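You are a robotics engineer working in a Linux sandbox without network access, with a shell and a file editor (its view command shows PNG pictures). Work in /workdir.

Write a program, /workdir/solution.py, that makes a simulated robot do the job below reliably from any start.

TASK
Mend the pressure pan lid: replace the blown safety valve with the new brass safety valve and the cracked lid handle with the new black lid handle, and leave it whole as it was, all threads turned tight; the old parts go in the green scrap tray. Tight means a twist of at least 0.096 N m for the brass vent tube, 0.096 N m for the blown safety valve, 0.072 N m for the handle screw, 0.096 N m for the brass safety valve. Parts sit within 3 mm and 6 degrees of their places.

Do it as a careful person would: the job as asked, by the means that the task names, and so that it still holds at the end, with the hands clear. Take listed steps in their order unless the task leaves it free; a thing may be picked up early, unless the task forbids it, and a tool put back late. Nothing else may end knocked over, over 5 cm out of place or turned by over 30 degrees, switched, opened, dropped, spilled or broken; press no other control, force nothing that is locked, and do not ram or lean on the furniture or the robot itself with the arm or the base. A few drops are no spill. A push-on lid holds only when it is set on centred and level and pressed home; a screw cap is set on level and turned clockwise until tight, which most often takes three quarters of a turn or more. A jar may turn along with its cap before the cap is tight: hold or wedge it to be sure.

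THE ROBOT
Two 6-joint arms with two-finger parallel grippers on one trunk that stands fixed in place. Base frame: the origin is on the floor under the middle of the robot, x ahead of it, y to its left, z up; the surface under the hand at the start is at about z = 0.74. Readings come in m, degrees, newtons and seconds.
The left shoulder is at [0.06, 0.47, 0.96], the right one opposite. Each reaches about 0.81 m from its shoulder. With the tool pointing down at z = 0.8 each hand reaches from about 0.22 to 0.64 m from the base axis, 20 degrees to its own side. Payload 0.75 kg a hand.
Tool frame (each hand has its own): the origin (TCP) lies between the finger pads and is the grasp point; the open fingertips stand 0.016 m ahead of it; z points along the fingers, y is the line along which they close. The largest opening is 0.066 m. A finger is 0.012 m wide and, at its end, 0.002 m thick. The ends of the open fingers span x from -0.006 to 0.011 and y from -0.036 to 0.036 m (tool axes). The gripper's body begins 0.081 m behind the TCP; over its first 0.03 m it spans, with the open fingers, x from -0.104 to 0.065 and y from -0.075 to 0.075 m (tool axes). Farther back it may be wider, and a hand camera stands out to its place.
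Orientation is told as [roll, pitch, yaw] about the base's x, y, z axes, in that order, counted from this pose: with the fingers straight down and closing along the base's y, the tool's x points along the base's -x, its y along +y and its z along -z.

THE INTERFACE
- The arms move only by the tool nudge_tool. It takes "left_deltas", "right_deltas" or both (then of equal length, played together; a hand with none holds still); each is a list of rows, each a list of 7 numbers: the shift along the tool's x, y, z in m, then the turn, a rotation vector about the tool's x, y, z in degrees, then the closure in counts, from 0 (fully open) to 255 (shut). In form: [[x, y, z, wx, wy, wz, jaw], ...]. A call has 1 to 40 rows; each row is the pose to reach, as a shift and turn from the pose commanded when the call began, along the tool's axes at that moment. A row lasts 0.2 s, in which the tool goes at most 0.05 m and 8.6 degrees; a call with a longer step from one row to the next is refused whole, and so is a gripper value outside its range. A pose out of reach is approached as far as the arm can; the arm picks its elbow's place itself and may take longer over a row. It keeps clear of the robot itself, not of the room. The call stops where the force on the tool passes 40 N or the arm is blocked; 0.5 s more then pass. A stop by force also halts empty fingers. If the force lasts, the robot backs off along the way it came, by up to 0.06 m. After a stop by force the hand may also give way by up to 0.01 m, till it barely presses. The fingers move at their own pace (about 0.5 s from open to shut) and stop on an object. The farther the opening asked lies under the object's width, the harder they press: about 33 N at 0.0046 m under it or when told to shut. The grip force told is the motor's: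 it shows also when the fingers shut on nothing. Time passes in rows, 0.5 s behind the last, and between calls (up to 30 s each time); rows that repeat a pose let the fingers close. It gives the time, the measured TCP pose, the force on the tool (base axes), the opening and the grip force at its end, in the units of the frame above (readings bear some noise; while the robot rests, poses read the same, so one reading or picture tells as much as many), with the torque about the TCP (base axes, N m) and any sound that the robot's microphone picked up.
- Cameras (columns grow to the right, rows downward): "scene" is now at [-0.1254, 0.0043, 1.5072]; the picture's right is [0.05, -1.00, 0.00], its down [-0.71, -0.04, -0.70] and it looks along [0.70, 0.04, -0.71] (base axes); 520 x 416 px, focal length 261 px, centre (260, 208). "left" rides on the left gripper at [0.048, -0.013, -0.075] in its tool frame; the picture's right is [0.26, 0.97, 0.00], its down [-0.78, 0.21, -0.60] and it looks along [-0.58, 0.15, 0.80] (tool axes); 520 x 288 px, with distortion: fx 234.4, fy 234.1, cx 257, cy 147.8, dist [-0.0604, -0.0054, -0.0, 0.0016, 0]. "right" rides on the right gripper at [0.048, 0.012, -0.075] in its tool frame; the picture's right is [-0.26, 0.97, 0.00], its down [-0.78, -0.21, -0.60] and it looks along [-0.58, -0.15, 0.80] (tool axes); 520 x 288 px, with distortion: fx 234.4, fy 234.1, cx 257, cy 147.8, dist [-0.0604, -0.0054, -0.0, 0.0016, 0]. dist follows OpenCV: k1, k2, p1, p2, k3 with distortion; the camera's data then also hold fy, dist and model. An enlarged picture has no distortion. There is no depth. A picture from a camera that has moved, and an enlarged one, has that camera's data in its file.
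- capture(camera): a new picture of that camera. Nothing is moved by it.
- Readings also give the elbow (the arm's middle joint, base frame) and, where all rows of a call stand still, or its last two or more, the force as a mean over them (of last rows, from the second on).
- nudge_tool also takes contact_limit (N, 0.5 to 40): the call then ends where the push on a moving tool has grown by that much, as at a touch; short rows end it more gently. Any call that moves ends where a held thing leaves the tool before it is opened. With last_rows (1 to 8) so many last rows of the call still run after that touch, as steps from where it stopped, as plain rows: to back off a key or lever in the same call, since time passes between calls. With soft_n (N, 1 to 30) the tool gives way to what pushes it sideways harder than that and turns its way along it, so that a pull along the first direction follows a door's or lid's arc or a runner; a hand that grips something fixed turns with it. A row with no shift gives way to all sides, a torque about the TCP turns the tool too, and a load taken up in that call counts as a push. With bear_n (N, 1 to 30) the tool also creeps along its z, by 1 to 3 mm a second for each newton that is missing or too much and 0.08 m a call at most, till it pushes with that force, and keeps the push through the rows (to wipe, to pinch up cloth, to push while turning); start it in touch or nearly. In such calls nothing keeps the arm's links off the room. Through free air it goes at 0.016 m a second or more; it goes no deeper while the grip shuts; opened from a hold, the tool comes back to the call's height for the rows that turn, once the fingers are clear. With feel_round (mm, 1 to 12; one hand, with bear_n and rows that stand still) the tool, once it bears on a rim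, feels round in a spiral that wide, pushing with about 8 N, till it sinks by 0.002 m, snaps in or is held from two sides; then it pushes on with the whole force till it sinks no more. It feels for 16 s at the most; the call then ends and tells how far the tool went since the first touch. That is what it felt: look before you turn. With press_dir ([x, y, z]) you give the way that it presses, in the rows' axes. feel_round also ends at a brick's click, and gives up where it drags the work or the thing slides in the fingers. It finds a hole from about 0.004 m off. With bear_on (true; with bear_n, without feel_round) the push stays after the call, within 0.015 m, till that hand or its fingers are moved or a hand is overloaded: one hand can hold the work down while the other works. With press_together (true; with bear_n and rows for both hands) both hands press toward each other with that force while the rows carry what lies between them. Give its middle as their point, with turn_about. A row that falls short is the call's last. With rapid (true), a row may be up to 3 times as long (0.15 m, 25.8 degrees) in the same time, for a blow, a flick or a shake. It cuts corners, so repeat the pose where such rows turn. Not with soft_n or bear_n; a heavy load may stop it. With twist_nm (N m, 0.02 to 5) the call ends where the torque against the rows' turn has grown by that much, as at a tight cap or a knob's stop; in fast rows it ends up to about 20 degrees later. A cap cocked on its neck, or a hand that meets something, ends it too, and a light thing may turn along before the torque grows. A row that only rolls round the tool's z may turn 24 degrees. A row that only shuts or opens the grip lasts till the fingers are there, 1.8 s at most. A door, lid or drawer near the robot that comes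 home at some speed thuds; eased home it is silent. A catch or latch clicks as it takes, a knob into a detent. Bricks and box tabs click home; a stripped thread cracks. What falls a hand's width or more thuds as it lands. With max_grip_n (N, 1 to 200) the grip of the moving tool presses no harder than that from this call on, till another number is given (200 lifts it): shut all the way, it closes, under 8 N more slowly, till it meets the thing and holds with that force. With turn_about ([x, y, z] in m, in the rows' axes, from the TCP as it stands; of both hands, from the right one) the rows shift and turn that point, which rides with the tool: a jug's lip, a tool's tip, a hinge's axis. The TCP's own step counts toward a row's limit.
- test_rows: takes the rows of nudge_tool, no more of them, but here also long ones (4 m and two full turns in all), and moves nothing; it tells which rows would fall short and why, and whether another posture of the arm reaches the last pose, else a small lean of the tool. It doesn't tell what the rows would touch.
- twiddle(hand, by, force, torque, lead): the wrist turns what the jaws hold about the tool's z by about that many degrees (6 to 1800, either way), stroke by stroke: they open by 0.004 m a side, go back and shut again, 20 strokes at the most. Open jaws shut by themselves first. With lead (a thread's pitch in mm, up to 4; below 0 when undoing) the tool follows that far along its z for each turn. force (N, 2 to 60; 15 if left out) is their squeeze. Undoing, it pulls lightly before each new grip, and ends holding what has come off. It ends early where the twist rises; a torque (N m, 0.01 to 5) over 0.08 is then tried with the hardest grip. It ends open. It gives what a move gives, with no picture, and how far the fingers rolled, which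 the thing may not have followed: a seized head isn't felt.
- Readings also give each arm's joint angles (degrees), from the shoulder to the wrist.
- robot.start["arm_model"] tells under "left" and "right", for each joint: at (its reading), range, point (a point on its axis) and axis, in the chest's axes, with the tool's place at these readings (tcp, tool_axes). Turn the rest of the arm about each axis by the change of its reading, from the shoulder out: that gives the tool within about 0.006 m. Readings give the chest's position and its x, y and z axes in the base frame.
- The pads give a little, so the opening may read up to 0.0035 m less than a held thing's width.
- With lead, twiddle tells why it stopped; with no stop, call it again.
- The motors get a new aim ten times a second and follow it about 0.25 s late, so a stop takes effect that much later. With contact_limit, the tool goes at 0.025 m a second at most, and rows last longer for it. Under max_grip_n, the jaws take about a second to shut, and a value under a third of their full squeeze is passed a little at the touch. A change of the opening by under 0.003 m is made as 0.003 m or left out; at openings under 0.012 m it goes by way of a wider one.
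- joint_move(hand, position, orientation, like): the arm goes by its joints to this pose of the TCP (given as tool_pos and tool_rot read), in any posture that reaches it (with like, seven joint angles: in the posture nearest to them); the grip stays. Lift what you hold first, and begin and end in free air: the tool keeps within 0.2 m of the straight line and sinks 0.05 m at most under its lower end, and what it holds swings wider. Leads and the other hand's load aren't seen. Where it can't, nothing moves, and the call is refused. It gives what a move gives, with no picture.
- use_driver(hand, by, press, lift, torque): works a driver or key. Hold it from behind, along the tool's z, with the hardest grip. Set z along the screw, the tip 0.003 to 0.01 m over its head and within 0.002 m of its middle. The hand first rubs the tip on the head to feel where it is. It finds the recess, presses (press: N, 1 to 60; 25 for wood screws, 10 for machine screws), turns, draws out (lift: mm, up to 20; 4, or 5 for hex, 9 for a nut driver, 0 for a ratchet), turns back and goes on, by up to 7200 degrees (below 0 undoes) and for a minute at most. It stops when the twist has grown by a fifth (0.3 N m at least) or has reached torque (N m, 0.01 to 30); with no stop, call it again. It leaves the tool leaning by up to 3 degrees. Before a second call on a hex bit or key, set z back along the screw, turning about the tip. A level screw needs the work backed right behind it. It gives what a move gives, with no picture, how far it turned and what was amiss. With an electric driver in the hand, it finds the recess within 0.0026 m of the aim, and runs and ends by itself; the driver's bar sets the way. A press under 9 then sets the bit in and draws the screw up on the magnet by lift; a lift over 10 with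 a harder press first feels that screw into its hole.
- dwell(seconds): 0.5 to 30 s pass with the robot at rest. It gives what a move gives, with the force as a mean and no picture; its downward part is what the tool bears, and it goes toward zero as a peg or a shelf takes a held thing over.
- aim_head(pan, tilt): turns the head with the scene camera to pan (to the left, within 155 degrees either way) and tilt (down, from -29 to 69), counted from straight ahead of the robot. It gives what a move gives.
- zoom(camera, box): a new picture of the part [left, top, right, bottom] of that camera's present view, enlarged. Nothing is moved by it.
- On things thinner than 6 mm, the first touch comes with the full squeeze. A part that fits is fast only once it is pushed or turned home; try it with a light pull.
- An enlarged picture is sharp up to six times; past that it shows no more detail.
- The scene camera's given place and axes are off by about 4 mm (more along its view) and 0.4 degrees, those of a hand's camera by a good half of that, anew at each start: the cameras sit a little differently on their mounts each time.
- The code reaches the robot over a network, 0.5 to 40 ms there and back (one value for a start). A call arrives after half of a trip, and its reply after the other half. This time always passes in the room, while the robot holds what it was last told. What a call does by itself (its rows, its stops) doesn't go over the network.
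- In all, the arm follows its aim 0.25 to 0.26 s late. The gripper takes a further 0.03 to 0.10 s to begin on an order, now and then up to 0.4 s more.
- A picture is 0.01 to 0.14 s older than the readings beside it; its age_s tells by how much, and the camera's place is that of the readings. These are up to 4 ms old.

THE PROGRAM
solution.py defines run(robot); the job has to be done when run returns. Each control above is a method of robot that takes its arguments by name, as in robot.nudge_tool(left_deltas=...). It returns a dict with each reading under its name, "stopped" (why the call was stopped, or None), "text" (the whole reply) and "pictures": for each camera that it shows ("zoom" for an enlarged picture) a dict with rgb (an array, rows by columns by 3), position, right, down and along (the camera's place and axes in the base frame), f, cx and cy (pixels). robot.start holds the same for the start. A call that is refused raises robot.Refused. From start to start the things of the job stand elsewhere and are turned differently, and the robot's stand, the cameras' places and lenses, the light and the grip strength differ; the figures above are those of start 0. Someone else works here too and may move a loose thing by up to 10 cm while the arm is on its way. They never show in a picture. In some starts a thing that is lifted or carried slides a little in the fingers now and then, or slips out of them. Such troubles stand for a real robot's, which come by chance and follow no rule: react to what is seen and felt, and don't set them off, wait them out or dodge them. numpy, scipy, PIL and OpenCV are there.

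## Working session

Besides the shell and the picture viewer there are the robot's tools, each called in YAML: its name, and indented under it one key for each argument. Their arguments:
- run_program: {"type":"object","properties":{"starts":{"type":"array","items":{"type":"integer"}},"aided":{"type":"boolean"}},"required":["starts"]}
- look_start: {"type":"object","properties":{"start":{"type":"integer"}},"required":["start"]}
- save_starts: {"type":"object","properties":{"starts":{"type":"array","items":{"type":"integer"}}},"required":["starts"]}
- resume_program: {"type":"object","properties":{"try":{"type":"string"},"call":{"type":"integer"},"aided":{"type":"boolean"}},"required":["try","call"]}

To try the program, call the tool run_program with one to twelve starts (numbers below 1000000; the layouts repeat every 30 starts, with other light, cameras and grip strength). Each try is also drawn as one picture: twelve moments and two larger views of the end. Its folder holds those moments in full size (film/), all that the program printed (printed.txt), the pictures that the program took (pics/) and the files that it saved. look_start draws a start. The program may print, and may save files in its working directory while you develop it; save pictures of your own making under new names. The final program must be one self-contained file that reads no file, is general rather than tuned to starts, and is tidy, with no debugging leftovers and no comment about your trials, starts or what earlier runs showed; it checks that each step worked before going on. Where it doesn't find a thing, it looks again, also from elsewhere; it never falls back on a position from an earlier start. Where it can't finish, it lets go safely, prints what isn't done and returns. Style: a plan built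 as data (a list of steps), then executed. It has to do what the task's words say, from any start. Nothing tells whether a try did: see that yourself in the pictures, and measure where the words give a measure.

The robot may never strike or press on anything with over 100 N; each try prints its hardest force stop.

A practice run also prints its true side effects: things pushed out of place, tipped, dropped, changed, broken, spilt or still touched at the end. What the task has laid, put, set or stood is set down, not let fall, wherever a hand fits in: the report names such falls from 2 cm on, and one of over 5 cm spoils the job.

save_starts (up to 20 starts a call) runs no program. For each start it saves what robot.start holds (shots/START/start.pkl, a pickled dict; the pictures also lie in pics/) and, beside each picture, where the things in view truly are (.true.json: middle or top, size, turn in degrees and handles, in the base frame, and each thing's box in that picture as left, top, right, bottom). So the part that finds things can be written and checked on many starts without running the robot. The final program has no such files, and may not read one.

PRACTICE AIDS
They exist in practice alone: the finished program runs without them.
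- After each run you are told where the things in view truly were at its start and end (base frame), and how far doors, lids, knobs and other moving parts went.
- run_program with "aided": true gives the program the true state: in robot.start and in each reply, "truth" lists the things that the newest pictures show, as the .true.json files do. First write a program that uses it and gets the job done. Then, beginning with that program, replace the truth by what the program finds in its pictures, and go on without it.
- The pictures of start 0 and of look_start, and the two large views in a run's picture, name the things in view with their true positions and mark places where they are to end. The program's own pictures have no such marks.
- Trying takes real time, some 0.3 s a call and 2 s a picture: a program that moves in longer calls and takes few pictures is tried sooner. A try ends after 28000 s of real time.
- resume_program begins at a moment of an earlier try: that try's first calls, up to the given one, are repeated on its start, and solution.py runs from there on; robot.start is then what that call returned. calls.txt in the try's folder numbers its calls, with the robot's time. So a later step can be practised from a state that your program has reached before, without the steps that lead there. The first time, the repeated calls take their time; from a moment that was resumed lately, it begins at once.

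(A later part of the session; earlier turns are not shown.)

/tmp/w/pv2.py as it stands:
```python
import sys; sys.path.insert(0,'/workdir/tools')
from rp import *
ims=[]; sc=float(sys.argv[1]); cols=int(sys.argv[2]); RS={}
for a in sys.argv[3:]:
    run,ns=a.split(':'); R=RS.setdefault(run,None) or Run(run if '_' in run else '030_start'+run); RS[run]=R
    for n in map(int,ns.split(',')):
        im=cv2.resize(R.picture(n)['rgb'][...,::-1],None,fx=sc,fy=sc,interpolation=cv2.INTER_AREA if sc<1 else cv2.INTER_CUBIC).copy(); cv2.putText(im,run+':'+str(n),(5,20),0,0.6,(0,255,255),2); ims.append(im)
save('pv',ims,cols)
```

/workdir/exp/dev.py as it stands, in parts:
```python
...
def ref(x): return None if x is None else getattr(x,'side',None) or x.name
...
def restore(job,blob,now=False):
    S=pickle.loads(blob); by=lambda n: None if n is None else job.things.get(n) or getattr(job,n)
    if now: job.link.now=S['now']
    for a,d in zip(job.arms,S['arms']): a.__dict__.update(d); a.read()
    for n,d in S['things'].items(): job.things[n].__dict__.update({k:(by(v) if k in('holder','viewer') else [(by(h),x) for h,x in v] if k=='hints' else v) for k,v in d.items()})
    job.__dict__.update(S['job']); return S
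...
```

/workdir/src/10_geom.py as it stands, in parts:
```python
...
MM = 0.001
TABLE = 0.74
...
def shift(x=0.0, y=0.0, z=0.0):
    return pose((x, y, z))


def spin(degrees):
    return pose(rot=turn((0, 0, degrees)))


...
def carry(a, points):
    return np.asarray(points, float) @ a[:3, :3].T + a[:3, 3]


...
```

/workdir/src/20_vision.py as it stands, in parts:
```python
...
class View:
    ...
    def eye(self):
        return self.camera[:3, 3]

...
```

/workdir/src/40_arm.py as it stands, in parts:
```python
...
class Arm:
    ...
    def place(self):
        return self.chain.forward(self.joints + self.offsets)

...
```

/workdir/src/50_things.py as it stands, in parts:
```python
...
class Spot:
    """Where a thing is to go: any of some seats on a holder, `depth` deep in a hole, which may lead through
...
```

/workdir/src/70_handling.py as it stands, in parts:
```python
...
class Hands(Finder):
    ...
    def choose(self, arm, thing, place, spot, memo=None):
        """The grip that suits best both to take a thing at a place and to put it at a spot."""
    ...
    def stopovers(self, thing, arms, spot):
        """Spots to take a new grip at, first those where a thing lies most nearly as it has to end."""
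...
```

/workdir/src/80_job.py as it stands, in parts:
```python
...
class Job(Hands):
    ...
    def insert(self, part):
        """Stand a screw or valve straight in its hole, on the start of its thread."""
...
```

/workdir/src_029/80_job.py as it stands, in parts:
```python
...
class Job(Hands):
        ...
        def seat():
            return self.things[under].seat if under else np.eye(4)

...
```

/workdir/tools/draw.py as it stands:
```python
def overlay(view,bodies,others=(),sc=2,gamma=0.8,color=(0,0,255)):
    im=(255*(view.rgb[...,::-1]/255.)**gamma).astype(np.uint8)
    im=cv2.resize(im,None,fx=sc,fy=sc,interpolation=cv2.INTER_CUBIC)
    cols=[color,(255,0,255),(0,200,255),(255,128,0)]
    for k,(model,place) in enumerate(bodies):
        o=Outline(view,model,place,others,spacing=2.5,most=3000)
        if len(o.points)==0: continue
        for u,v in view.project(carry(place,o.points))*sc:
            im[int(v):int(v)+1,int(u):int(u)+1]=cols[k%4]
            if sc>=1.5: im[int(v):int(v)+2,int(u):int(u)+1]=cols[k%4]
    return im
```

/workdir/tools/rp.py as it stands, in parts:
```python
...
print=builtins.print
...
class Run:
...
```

```bash
cd /workdir; grep -h 'follows' runs/039_*/log.txt | grep -n . | cut -c1-175 | awk '/True/ || / t[1-9] /' ; echo; grep -B1 -A3 follows runs/039_start75/log.txt | cut -c1-190 | tail -22
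```

```text
2:#329   follows True up [-4.3  5.6 10. ] ['0.38 [-3. -2.  1.]', '0.69 [-5.  5. 10.]'] TRUE 403 149 766 y-98 t3 F [  9.9 -11.7  -9.3]
10:#326   follows True up [-3.1  4.9 10.5] ['0.39 [-1. -0. -0.]', '0.60 [-4.  4. 11.]'] TRUE 400 142 767 y-106 t3 F [  8.3 -11.6  -8.9]
21:#595   follows True up [-3.5  3.5  2.9] ['0.41 [-3.  2. -0.]', '0.67 [-3.  4.  3.]'] TRUE 413 209 763 y-84 t0 F [  9.   -7.4 -10.2]
25:#348   follows True up [-2.4  5.1 10.3] ['0.51 [-3. -2.  2.]', '0.83 [-3.  5. 10.]'] TRUE 400 126 766 y-118 t3 F [ 6.6 -7.8 -9.9]
33:#356   follows True up [-5.   4.5 11.2] ['0.39 [-3. -4.  1.]', '0.62 [-6.  4. 13.]'] TRUE 432 216 767 y-102 t3 F [  6.6  -5.2 -10.1]
45:#417   follows False up [-4.3  6.3 11.1] ['0.56 [-1.  3.  1.]', '0.53 [-1.  7.  9.]'] TRUE 485 207 766 y-109 t3 F [ 6.  -4.6 -9.7]
50:#574   follows False up [-3.8  3.7  0.9] ['0.65 [-3.  4.  1.]', '0.66 [-3.  4.  1.]'] TRUE 435 167 762 y-117 t1 F [  6.7  -6.3 -10.5]
51:#577   follows True up [-5.5  4.6 10.9] ['0.36 [-0.  3. -1.]', '0.66 [-5.  4. 11.]'] TRUE 433 167 771 y-118 t1 F [  5.7  -5.2 -11.1]
59:#650   follows True up [-3.9 -7.4  0.7] ['0.29 [-3.  0. -0.]', '0.68 [-4. -7.  1.]'] TRUE 374 136 761 y-91 t0 F [  7.   12.9 -11.5]
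64:#392   follows True up [-2.6  3.6  2.2] ['0.65 [-2.  3.  1.]', '0.73 [-2.  3.  2.]'] TRUE 390 167 762 y-95 t1 F [ 8.9 -9.9 -7.4]
70:#355   follows True up [-4.8  7.6  8.5] ['0.42 [-0.  2.  1.]', '0.80 [-4.  8.  9.]'] TRUE 357 164 766 y-75 t3 F [  2.6  -3.8 -10.1]
80:#295   follows True up [-3.   4.9 12.2] ['0.47 [-3. -4.  2.]', '0.75 [-3.  5. 13.]'] TRUE 398 124 768 y-114 t4 F [  8.3 -11.5  -9. ]
91:#403   follows True up [-2.   3.6  3.8] ['0.65 [-2.  3.  0.]', '0.74 [-2.  2.  4.]'] TRUE 375 101 763 y-128 t1 F [ 5.3 -8.  -9. ]

#352     grip l 0.0 7.8 32.9
#355   follows False up [-0.6  0.3  9.4] ['0.84 [ 0. -0.  0.]', '0.78 [0. 1. 2.]'] TRUE 486 204 760 y-108 t0 F [ 8.1 -6.2 -4.1]
#358   follows False up [-1.   0.7 22.5] ['0.78 [-1.  1.  0.]', '0.29 [-1.  4. 22.]'] TRUE 486 204 760 y-108 t0 F [ 2.3 -2.3 -5.2]
#359   refit l inner screw 0.97 n163 w0 moved [-0.1  0.2 -0.5 -0.7 -0.5  0. ] on left [ 3.2  0.1 12.8] y89 t1 TRUE 463 133 813 y-141 t1
#359  PUT left inner screw repair tray [-70.4   0.   22. ] 0 cost 0.2 lean 1 open 23 q [ -6.  25. 116.   3.  40. -96.]
#362    travel l 3 to [460.3 504.6 808.8] miss [ 0.4  0.3 -1.2  0.1 -0.2  0.6]
--
#411     grip l 0.0 7.5 33.3
#414   follows False up [-2.9  2.3  0.4] ['0.72 [-1.  0.  0.]', '0.72 [-1.  0.  0.]'] TRUE 486 205 761 y-108 t0 F [ 8.9 -7.4 -8.4]
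#417   follows False up [-4.3  6.3 11.1] ['0.56 [-1.  3.  1.]', '0.53 [-1.  7.  9.]'] TRUE 485 207 766 y-109 t3 F [ 6.  -4.6 -9.7]
#418   refit l outer screw 0.82 n136 w0 moved [ 0.8  0.  -0.1  0.2  4.2 -0. ] on left [ 6.3  0.  16.2] y60 t3 TRUE 454 115 802 y-145 t3
#418  PUT left outer screw repair tray [-30.3   0.   22. ] 180 cost 0.1 lean 3 open 23 q [ -8.  31. 104.   8.  48.  49.]
#421    travel l 3 to [438.7 530.3 812. ] miss [ 2.4 -0.   1.2  0.3 -0.6  0.6]
```

```bash
cd /workdir; awk '/STEP 11 /,0' runs/039_start79/log.txt | cut -c1-230 | head -40; echo; awk '/STEP 11 /,0' runs/039_start97/log.txt | cut -c1-230 | grep -v guesses| head -40
```

```text
#744 STEP 11 stand the new valve in its hole t 1320.2 real 2272
#747    travel r 2 to [ 280.  -549.9 1064. ] miss [ 3.3 -0.9 -2.2 -0.2  0.5 -0.2]
#748    travel l 4 to [520.  539.7 811.4] miss [ 6.4  0.2  4.8  0.5 -1.  -0.1]
#750   refit l new valve 0.87 n375 w0 moved [ 0.7 -2.9 -1.4  0.4  0.1  0.9] on None [520.8 536.7 747. ] y0 t0 TRUE 523 533 749 y121 t0
#750  TAKE left new valve cost 0.2 lean 1 open 32 tip [ 1.   1.7 -0.5] q [-9. 40. 90.  3. 51. 50.]
#751    travel l 1 to [521.8 538.5 790.1] miss [ 2.6  0.3  3.1 -0.2 -0.4 -0.1]
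#753   refit l new valve 0.17 n149 w1 moved [-0.  0.  0.  0.  0.  0.] on None [520.8 536.7 747. ] y0 t0 TRUE 501 574 749 y-89 t180
#753 >>> Setback in 'stand the new valve in its hole': the new valve is not where it was
#754     bear 0 xyz [519.4 538.2 787.1] F [ 1.6  0.4 -0.6]
#755     grip l None 31.7 0.0
#756     plumb off -1.8 F [ 3.6  0.6 -4. ]
#756 SEARCH new valve [([501.0, 574.0, 749.0], 180)]
#757    travel l 1 to [520.8 536.8 810. ] miss [ 0.5 -0.7 -0.5  0.   0.1 -0.5]
#759   refit l new valve 0.12 n305 w1 moved [-0.  0.  0.  0.  0.  0.] on None [520.8 536.7 747. ] y0 t0 TRUE 501 574 749 y-89 t180
#759   is_at new valve None False
#761    travel l 1 to [ 280.   549.9 1064. ] miss [ 0.9  0.6 -3.7 -0.4  1.   0.2]
#767   guesses 764 [520.8 536.8] 1.33@493,575 0.62@504,583 0.61@482,569
#767   guesses 765 [320.8 536.8] 0.40@221,437 0.38@382,442 0.38@220,596
#767   guesses 766 [520.8 336.8] 0.63@437,326 0.46@481,321 0.45@464,368
#767   guesses 767 [320.8 336.8] 0.65@353,339 0.48@352,322 0.46@222,296
#768    travel l 1 to [493.4 575.9 818.4] miss [ 4.2 -0.1  1.6  0.3 -0.4  0.4]
#770    travel l 1 to [498.6 577.9 813.6] miss [ 1.6  1.3  1.2  0.1 -0.3 -0.2]
#771  identify new valve [493.4 575.9 751.5] 0.89 [498.1 578.7 746.4] t179 TRUE [([501.0, 574.0, 749.0], 180)]
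#771 FOUND new valve None [498.1 578.7 746.4] t179
#771 STEP 11 stand the new valve in its hole t 1369.5 real 2351
#772    travel l 1 to [498.1 578.7 805.9] miss [-1.2  1.4 -0.1  0.  -0.1 -0.1]
#774   refit l new valve 0.76 n331 w0 moved [ 1.6 -0.5  3.2  0.1  0.2  0. ] on None [499.7 578.2 752.1] y-28 t179 TRUE 501 574 749 y-89 t180
#774 >>> Setback in 'stand the new valve in its hole': no hand finds a way to take the new valve there
#775     bear 0 xyz [498.8 577.6 807.3] F [-3.5 -0.6 -1.4]
#776     grip l None 59.7 0.1
#777     plumb off 0.3 F [ 9.5  2.  -2.8]
#777 STEP 11 stand the new valve in its hole t 1391.2 real 2384
#778    travel l 1 to [499.7 578.2 809.1] miss [ 0.8  0.7 -1.4  0.   0.3  0.2]
#780   refit l new valve 0.74 n331 w0 moved [ 0.3  0.4 -0.   0.   0.2  0.1] on None [500.  578.6 752. ] y-28 t179 TRUE 501 574 749 y-89 t180
#780 >>> Setback in 'stand the new valve in its hole': no hand finds a way to take the new valve there
#781     bear 0 xyz [499.3 577.7 808.7] F [ 2.2  0.5 -1.9]
#782     grip l None 59.7 0.0
#783     plumb off -0.9 F [ 4.9  2.2 -4. ]
#783 STEP 11 stand the new valve in its hole t 1408.0 real 2425
#784    travel l 1 to [476.3 572.7 803.9] miss [-0.4 -0.4 -2.2  0.  -0.2 -0.2]

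#723 STEP 11 stand the new valve in its hole t 1273.0 real 2229
#725    travel r 1 to [ 280.  -549.8 1064. ] miss [ 3.7 -2.4 -1.9 -0.1  0.4  0.6]
#727    travel l 4 to [406.5 472.1 813.1] miss [ 1.8 -1.6  1.   0.  -0.4 -0.5]
#729   refit l new valve 0.89 n372 w0 moved [-2.8  2.5 -3.  -0.2  0.8 -1.7] on None [403.6 474.6 747.1] y-4 t0 TRUE 404 475 749 y-7 t0
#729  TAKE left new valve cost 0.1 lean 1 open 32 tip [ 1.  -1.7 -0.5] q [ -0.  24. 121.  -1.  37. -63.]
#732    travel l 3 to [404.5 472.8 790.1] miss [-0.2 -0.8 -0.4 -0.   0.2  0.4]
#734   refit l new valve 0.38 n134 w1 moved [ -1.7 -27.6   0.4   9.   -1.    6.7] on None [402.  447.4 747.5] y1 t9 TRUE 462 500 749 y124 t180
#737     settle 2 [-0.3 -0.8  0.5 -0.   0.3 -0. ]
#739   refit l new valve 0.23 n346 w0 moved [ 0. -0.  0.  0.  0.  0.] on None [402.  447.4 747.5] y1 t9 TRUE 462 500 749 y124 t180
#739 >>> Setback in 'stand the new valve in its hole': the new valve is not where it was
#740     bear 0 xyz [403.6 446.6 764.9] F [ 1.2 -0.5 -0.9]
#741     grip l None 32.0 0.1
#742     plumb off 3.0 F [ 5.7  0.  -5.2]
#742 SEARCH new valve [([462.0, 500.0, 749.0], 180)]
#745    travel l 3 to [402.  446.9 810.5] miss [-0.1  0.8  0.7 -0.  -0.1 -0.2]
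#747   refit l new valve 0.13 n326 w0 moved [ 0. -0.  0.  0.  0.  0.] on None [402.  447.4 747.5] y1 t9 TRUE 462 500 749 y124 t180
#747   is_at new valve None False
#749    travel l 1 to [ 280.  550. 1064.] miss [ 3.6 -0.9 -0.8  0.1  0.7 -0.1]
#761    travel l 1 to [455.8 505.7 818.4] miss [ 1.4  0.1 -0.6  0.4 -0.5 -0.3]
#763    travel l 1 to [462.2 500.  813.6] miss [-1.3 -1.2  1.  -0.3  0.  -0.1]
#764  identify new valve [455.8 505.7 751.5] 0.84 [462.1 499.4 747.2] t177 TRUE [([462.0, 500.0, 749.0], 180)]
#764 FOUND new valve None [462.1 499.4 747.2] t177
#764 STEP 11 stand the new valve in its hole t 1333.9 real 2335
#765    travel l 1 to [462.1 499.4 806.7] miss [-0.5  0.6  1.1 -0.1 -0.1  0.4]
#767   refit l new valve 0.81 n365 w0 moved [ 1.   0.5  2.4 -1.2 -1.9  1.2] on None [463.1 500.  752.1] y-53 t179 TRUE 462 500 749 y124 t180
#768     meets_body False
#769     meets_body False
#769 >>> Setback in 'stand the new valve in its hole': no hand finds a way to take the new valve there
#770     bear 0 xyz [461.9 498.8 805.2] F [-0.   0.2 -2. ]
#771     grip l None 59.8 0.0
#772     plumb off -0.2 F [ 3.  -0.6 -5.1]
#772 STEP 11 stand the new valve in its hole t 1360.2 real 2393
#773    travel l 1 to [463.1 500.  809.1] miss [ 1.1  1.4  0.1 -0.1  0.2  0.2]
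#775   refit l new valve 0.83 n365 w0 moved [-0.1  0.  -0.   0.2 -0.1  0.2] on None [463. 500. 752.] y-53 t179 TRUE 462 500 749 y124 t180
#776     meets_body False
#777     meets_body False
#777 >>> Setback in 'stand the new valve in its hole': no hand finds a way to take the new valve there
#778     bear 0 xyz [461.7 499.1 807.3] F [ 0.1  0.  -1.1]
#779     grip l None 59.8 0.1
#780     plumb off 0.0 F [ 0.8  0.3 -4.2]
```

```bash
cd /workdir; awk '/STEP 15 /,0' runs/039_start65/log.txt | cut -c1-230 | grep -v guesses| head -60; cat > /tmp/w/n1.py <<'E'
import sys; sys.path.insert(0,'/workdir/tools')
from rp import *
R=Run(sys.argv[1]); key=sys.argv[2]; job=R.job; restore(job,R.D['states'][key],True)
t=job.things[sys.argv[3]]; arm=job.left
print('place',t.place[:3,3]*1e3,'up',t.place[:3,2].round(2),'low',(carry(t.place,t.kind.points)[:,2].min()-TABLE)*1e3,'holder',ref(t.holder))
spot=Spot(job.lid,[shift(0,0,t.kind.thread.length)@t.post.seat@spin(h) for h in range(0,360,30)],3*MM) if t.post else Spot(job.lid,[np.eye(4)])
stops=job.stopovers(t,{arm},spot); memo={}
for s in stops:
    c=job.choose(arm,t,t.place,s,memo); p=s.place(s.seats[0]); o=job.choose(arm,t,p,spot,memo)
    print(ref(s.holder),(p[:3,3]*1e3).round(),'up',p[:3,2].round(2),'first %.1f'%c.cost,'onward %.1f'%o.cost)
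E
python3 /tmp/w/n1.py 039_start79 t774 'new valve'
```

```text
#976 STEP 15 put the guard on t 1550.6 real 2564
#976   mounted new handle 0 0.7
#979    travel l 3 to [479.9 481.7 808.9] miss [ 0.6  0.6 -0.4  0.3 -0.1 -0.2]
#981   sight l repair tray 0.99 n186 w0 [-0.   1.5  0.  -0.1  0.1  0.2] offs [-0.4 -0.3  0.5  3.1  0.7  0.1] at 452 502 y-3.8 TRUE 456 507 760 y-92 t0 0.3s
#981   refit l guard 0.88 n470 w0 moved [-0.2  0.2 -0.5 -0.9  0.5 -0.2] on repair tray [ 29.   87.4 -47.5] y-89 t0 TRUE 486 494 755 y-92 t0
#981  TAKE left guard cost 0.2 lean 1 open 48 tip [124.5   0.   57. ] q [  1.  33. 103.  -2.  44. -94.]
#982    travel l 1 to [478.9 463.4 797.8] miss [ 1.8 -2.6  2.6 -0.3 -0.1 -0.3]
#984   sight l repair tray 0.95 n227 w0 [ 0.7  0.4  0.1 -0.  -0.   0.2] offs [-0.3 -0.3  0.6  3.1  0.7  0.1] at 452 502 y-3.7 TRUE 456 507 760 y-92 t0 0.4s
#984   refit l guard 0.83 n495 w0 moved [-0.2 -0.5 -0.3 -0.2 -0.2 -0.1] on repair tray [ 29.2  86.7 -48.2] y-89 t1 TRUE 486 494 755 y-92 t0
#986     settle 1 [-0.3  0.9  0.7  0.1  0.3 -0.1]
#988   sight l repair tray 0.94 n212 w0 [ 0.4  0.3  0.2 -0.  -0.   0.1] offs [-0.3 -0.3  0.6  3.   0.7  0.1] at 452 502 y-3.7 TRUE 456 507 760 y-92 t0 0.5s
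#988   refit l guard 0.86 n469 w0 moved [-0.  -0.  -0.3  1.   0.2  0.1] on repair tray [ 28.8  87.6 -46.6] y-89 t0 TRUE 486 494 755 y-92 t0
#989     line_up 1 [ -0.2   0.7 -20.7   0.9   0.5  -0. ]
#990     plumb off 0.4 F [-1.5  0.2  2.8]
#992     line_up 2 [-0.9  0.1 -2.5  0.7  0.4 -0. ]
#994     sink 2 left -0.7 xyz [479.3 463.3 750.4] F [-4.7  0.   2. ]
#995     grip l 0.0 32.8 32.6
#997   refit l guard 0.85 n356 w0 moved [ 0.9  0.2 -0.7  0.2 -0.2 -0.8] on left [124.7  -2.   71.2] y179 t0 TRUE 486 495 779 y-91 t1
#997  PUT left guard lid [0. 0. 0.] 0 cost 0.1 lean 1 open 48 q [ 47.  44.  71.  -4.  64. -41.]
#998 STOPPED stopped in row 6 (left hand): the held thing left the tool; the commanded pose is now the measured one
#998 >>> Setback in 'put the guard on': the left arm stopped: stopped in row 6 (left hand): the held thing left the tool; the commanded pose is now the measured one
#999     bear 0 xyz [479.4 464.8 841.1] F [ 4.  -0.3 -0.9]
#1000     plumb off 0.4 F [ 5.8 -0.1 -3.3]
#1001     grip l 0.0 0.0 23.4
#1001   SET DOWN guard 3 None True
#1001 SEARCH guard [([487.0, 470.0, 755.0], 0)]
#1004    travel l 2 to [ 280.   549.9 1064. ] miss [ 2.4  0.5 -1.6 -0.1  0.9 -0.4]
#1016    travel l 1 to [475.1 463.1 832.3] miss [ 3.  -2.8  3.2 -0.3 -0.8 -0.5]
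#1017   sight l repair tray 0.99 n210 w0 [-1.3 -1.  -0.8 -0.1  0.1 -0.2] offs [-0.3 -0.4  0.6  3.   0.7  0.2] at 451 501 y-3.9 TRUE 456 507 760 y-92 t0 1.2s
#1019    travel l 1 to [480.7 462.5 830.4] miss [ 1.1 -1.3  1.7 -0.2 -0.2 -0.2]
#1020   sight l repair tray 0.88 n307 w0 [ 0.5 -0.5 -0.1 -0.1  0.  -0. ] offs [-0.3 -0.4  0.6  2.9  0.7  0.3] at 452 501 y-3.9 TRUE 456 507 760 y-92 t0 0.7s
#1021  identify guard [475.1 463.1 757. ] 0.95 [480.7 462.8 754.7] t0 TRUE [([487.0, 470.0, 755.0], 0)]
#1021 FOUND guard repair tray [480.7 462.8 754.7] t0
#1021 STEP 15 put the guard on t 1618.5 real 2659
#1021   mounted new handle 0 0.7
#1022    travel l 1 to [479.8 457.9 807.7] miss [-0.5  0.1  0.8  0.2  0.1 -0.4]
#1024   sight l repair tray 0.98 n188 w0 [ 0.3  1.1  0.1 -0.   0.   0.1] offs [-0.2 -0.4  0.7  2.9  0.6  0.2] at 452 501 y-3.9 TRUE 456 507 760 y-92 t0 0.4s
#1024   refit l guard 0.89 n460 w0 moved [ 0.4 -0.3  0.2 -0.4  0.  -0.3] on repair tray [ 43.6  62.7 -47.2] y-96 t0 TRUE 487 470 755 y-99 t0
#1025     meets_body False
#1026     meets_body False
#1027     meets_body True
#1028     meets_body False
#1029     meets_body False
#1030     meets_body True
#1031     meets_body True
#1032     meets_body True
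#1033     meets_body False
#1034     meets_body False
#1035     meets_body False
#1036     meets_body False
#1037     meets_body False
#1038     meets_body False
#1039     meets_body False
#1040     meets_body True
#1041     meets_body True
#1042     meets_body False
#1043     meets_body False
#1044     meets_body True
#1045     meets_body False
#1046     meets_body False
place [499.7 578.2 752.1] up [-0. -0. -1.] low 0.02150932983002729 holder None
repair tray [330. 397. 759.] up [0. 0. 1.] first inf onward 0.6
None [490. 570. 747.] up [0. 0. 1.] first inf onward 0.1
None [355. 570. 747.] up [0. 0. 1.] first inf onward 0.2
None [535. 570. 747.] up [0. 0. 1.] first inf onward 0.1
None [535. 225. 747.] up [0. 0. 1.] first inf onward 0.3
None [535. 210. 747.] up [0. 0. 1.] first inf onward 0.5
None [295.   0. 747.] up [0. 0. 1.] first inf onward 0.1
None [536. 572. 749.] up [-0.3 -1.  -0. ] first inf onward inf
None [533. 569. 749.] up [ 0.9  0.5 -0. ] first inf onward inf
None [534. 568. 749.] up [ 0.3  1.  -0. ] first inf onward 25.1
None [537. 571. 749.] up [-0.9 -0.5 -0. ] first inf onward inf
None [536. 568. 749.] up [-0.5  0.9 -0. ] first inf onward 20.9
None [537. 569. 749.] up [-1.   0.3 -0. ] first inf onward inf
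None [533. 571. 749.] up [ 1.  -0.3 -0. ] first inf onward inf
None [534. 572. 749.] up [ 0.5 -0.9 -0. ] first inf onward inf
None [536. 208. 749.] up [-0.5  0.9 -0. ] first inf onward 27.5
None [533. 211. 749.] up [ 1.  -0.3 -0. ] first inf onward inf
None [534. 208. 749.] up [ 0.3  1.  -0. ] first inf onward 22.8
None [537. 211. 749.] up [-0.9 -0.5 -0. ] first inf onward inf
None [537. 209. 749.] up [-1.   0.3 -0. ] first inf onward inf
None [534. 212. 749.] up [ 0.5 -0.9 -0. ] first inf onward inf
None [533. 209. 749.] up [ 0.9  0.5 -0. ] first inf onward inf
None [536. 212. 749.] up [-0.3 -1.  -0. ] first inf onward inf
None [401. 572. 749.] up [-0.3 -1.  -0. ] first inf onward inf
None [398. 569. 749.] up [ 0.9  0.5 -0. ] first inf onward 24.8
None [399. 568. 749.] up [ 0.3  1.  -0. ] first inf onward 21.6
None [402. 571. 749.] up [-0.9 -0.5 -0. ] first inf onward inf
None [401. 568. 749.] up [-0.5  0.9 -0. ] first inf onward 21.3
None [402. 569. 749.] up [-1.   0.3 -0. ] first inf onward inf
None [398. 571. 749.] up [ 1.  -0.3 -0. ] first inf onward inf
None [399. 572. 749.] up [ 0.5 -0.9 -0. ] first inf onward inf
None [535. 570. 752.] up [ 0.  0. -1.] first 0.5 onward inf
None [535. 570. 752.] up [ 0.  0. -1.] first 0.5 onward inf
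None [535. 210. 752.] up [ 0.  0. -1.] first 0.6 onward inf
None [535. 210. 752.] up [ 0.  0. -1.] first 0.7 onward inf
None [400. 570. 752.] up [ 0.  0. -1.] first 0.5 onward inf
None [400. 570. 752.] up [ 0.  0. -1.] first 0.5 onward inf
```

```bash
cd /workdir; grep -n '>>>' runs/039_start65/log.txt | cut -c1-120; python3 /tmp/w/pv2.py 1.2 3 039_start65:980,1017,1018,1020,1023,1024 2>&1 | tail -2;  grep -A12 "put the guard on': the left arm" runs/039_start94/log.txt | cut -c1-200
```

```text
2:#0 >>> inject blown valve []
515:#601 >>> Setback in 'put the blown valve in the scrap tray': the blown valve is not free yet
844:#998 >>> Setback in 'put the guard on': the left arm stopped: stopped in row 6 (left hand): the held thing left the 
1013:#1166 >>> Setback in 'put the guard on': no hand finds a way to take the guard there
1164:#1314 >>> Setback in 'put the guard on': no hand finds a way to take the guard there
1315:#1462 >>> Setback in 'put the guard on': no hand finds a way to take the guard there
1466:#1610 >>> Setback in 'put the guard on': no hand finds a way to take the guard there
1617:#1758 >>> Setback in 'put the guard on': no hand finds a way to take the guard there
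1622:#1763 >>> left: ['put the guard on'] real 3188
#927 >>> Setback in 'put the guard on': the left arm stopped: stopped in row 11 (left hand): the held thing left the tool; the commanded pose is now the measured one
#928     bear 0 xyz [547.7 334.  776. ] F [-2.9  0.8 -1. ]
#929     plumb off -1.7 F [ 8.7 -1.9 -4.5]
#930     grip l 0.0 0.0 25.8
#930   SET DOWN guard 3 None True
#931     bear 0 xyz [548.4 334.3 786.6] F [ 5.4 -1.1 -1.1]
#932     grip l 0.014 14.0 0.1
#933     plumb off 1.5 F [11.7 -3.  -3.4]
#933 SEARCH guard [([543.0, 360.0, 755.0], 0)]
#934    travel l 1 to [549.1 353.  808.8] miss [ 1.8 -0.6  1.1 -0.2 -0.3  0.3]
#936   sight l repair tray 0.99 n60 w0 [ 0.3 -0.2 -0.3 -0.  -0.  -0.2] offs [-0.1 -0.2 -0.2  1.3 -1.   0.8] at 517 365 y2.2 TRUE 513 370 760 y-88 t0 0.2s
#936   refit l guard 0.89 n530 w0 moved [-1.  -1.8 -0.4 -0.1  0.   1. ] on repair tray [ 28.7  89.5 -45.9] y-88 t0 TRUE 543 360 755 y-88 t0
#936   is_at guard repair tray True
```

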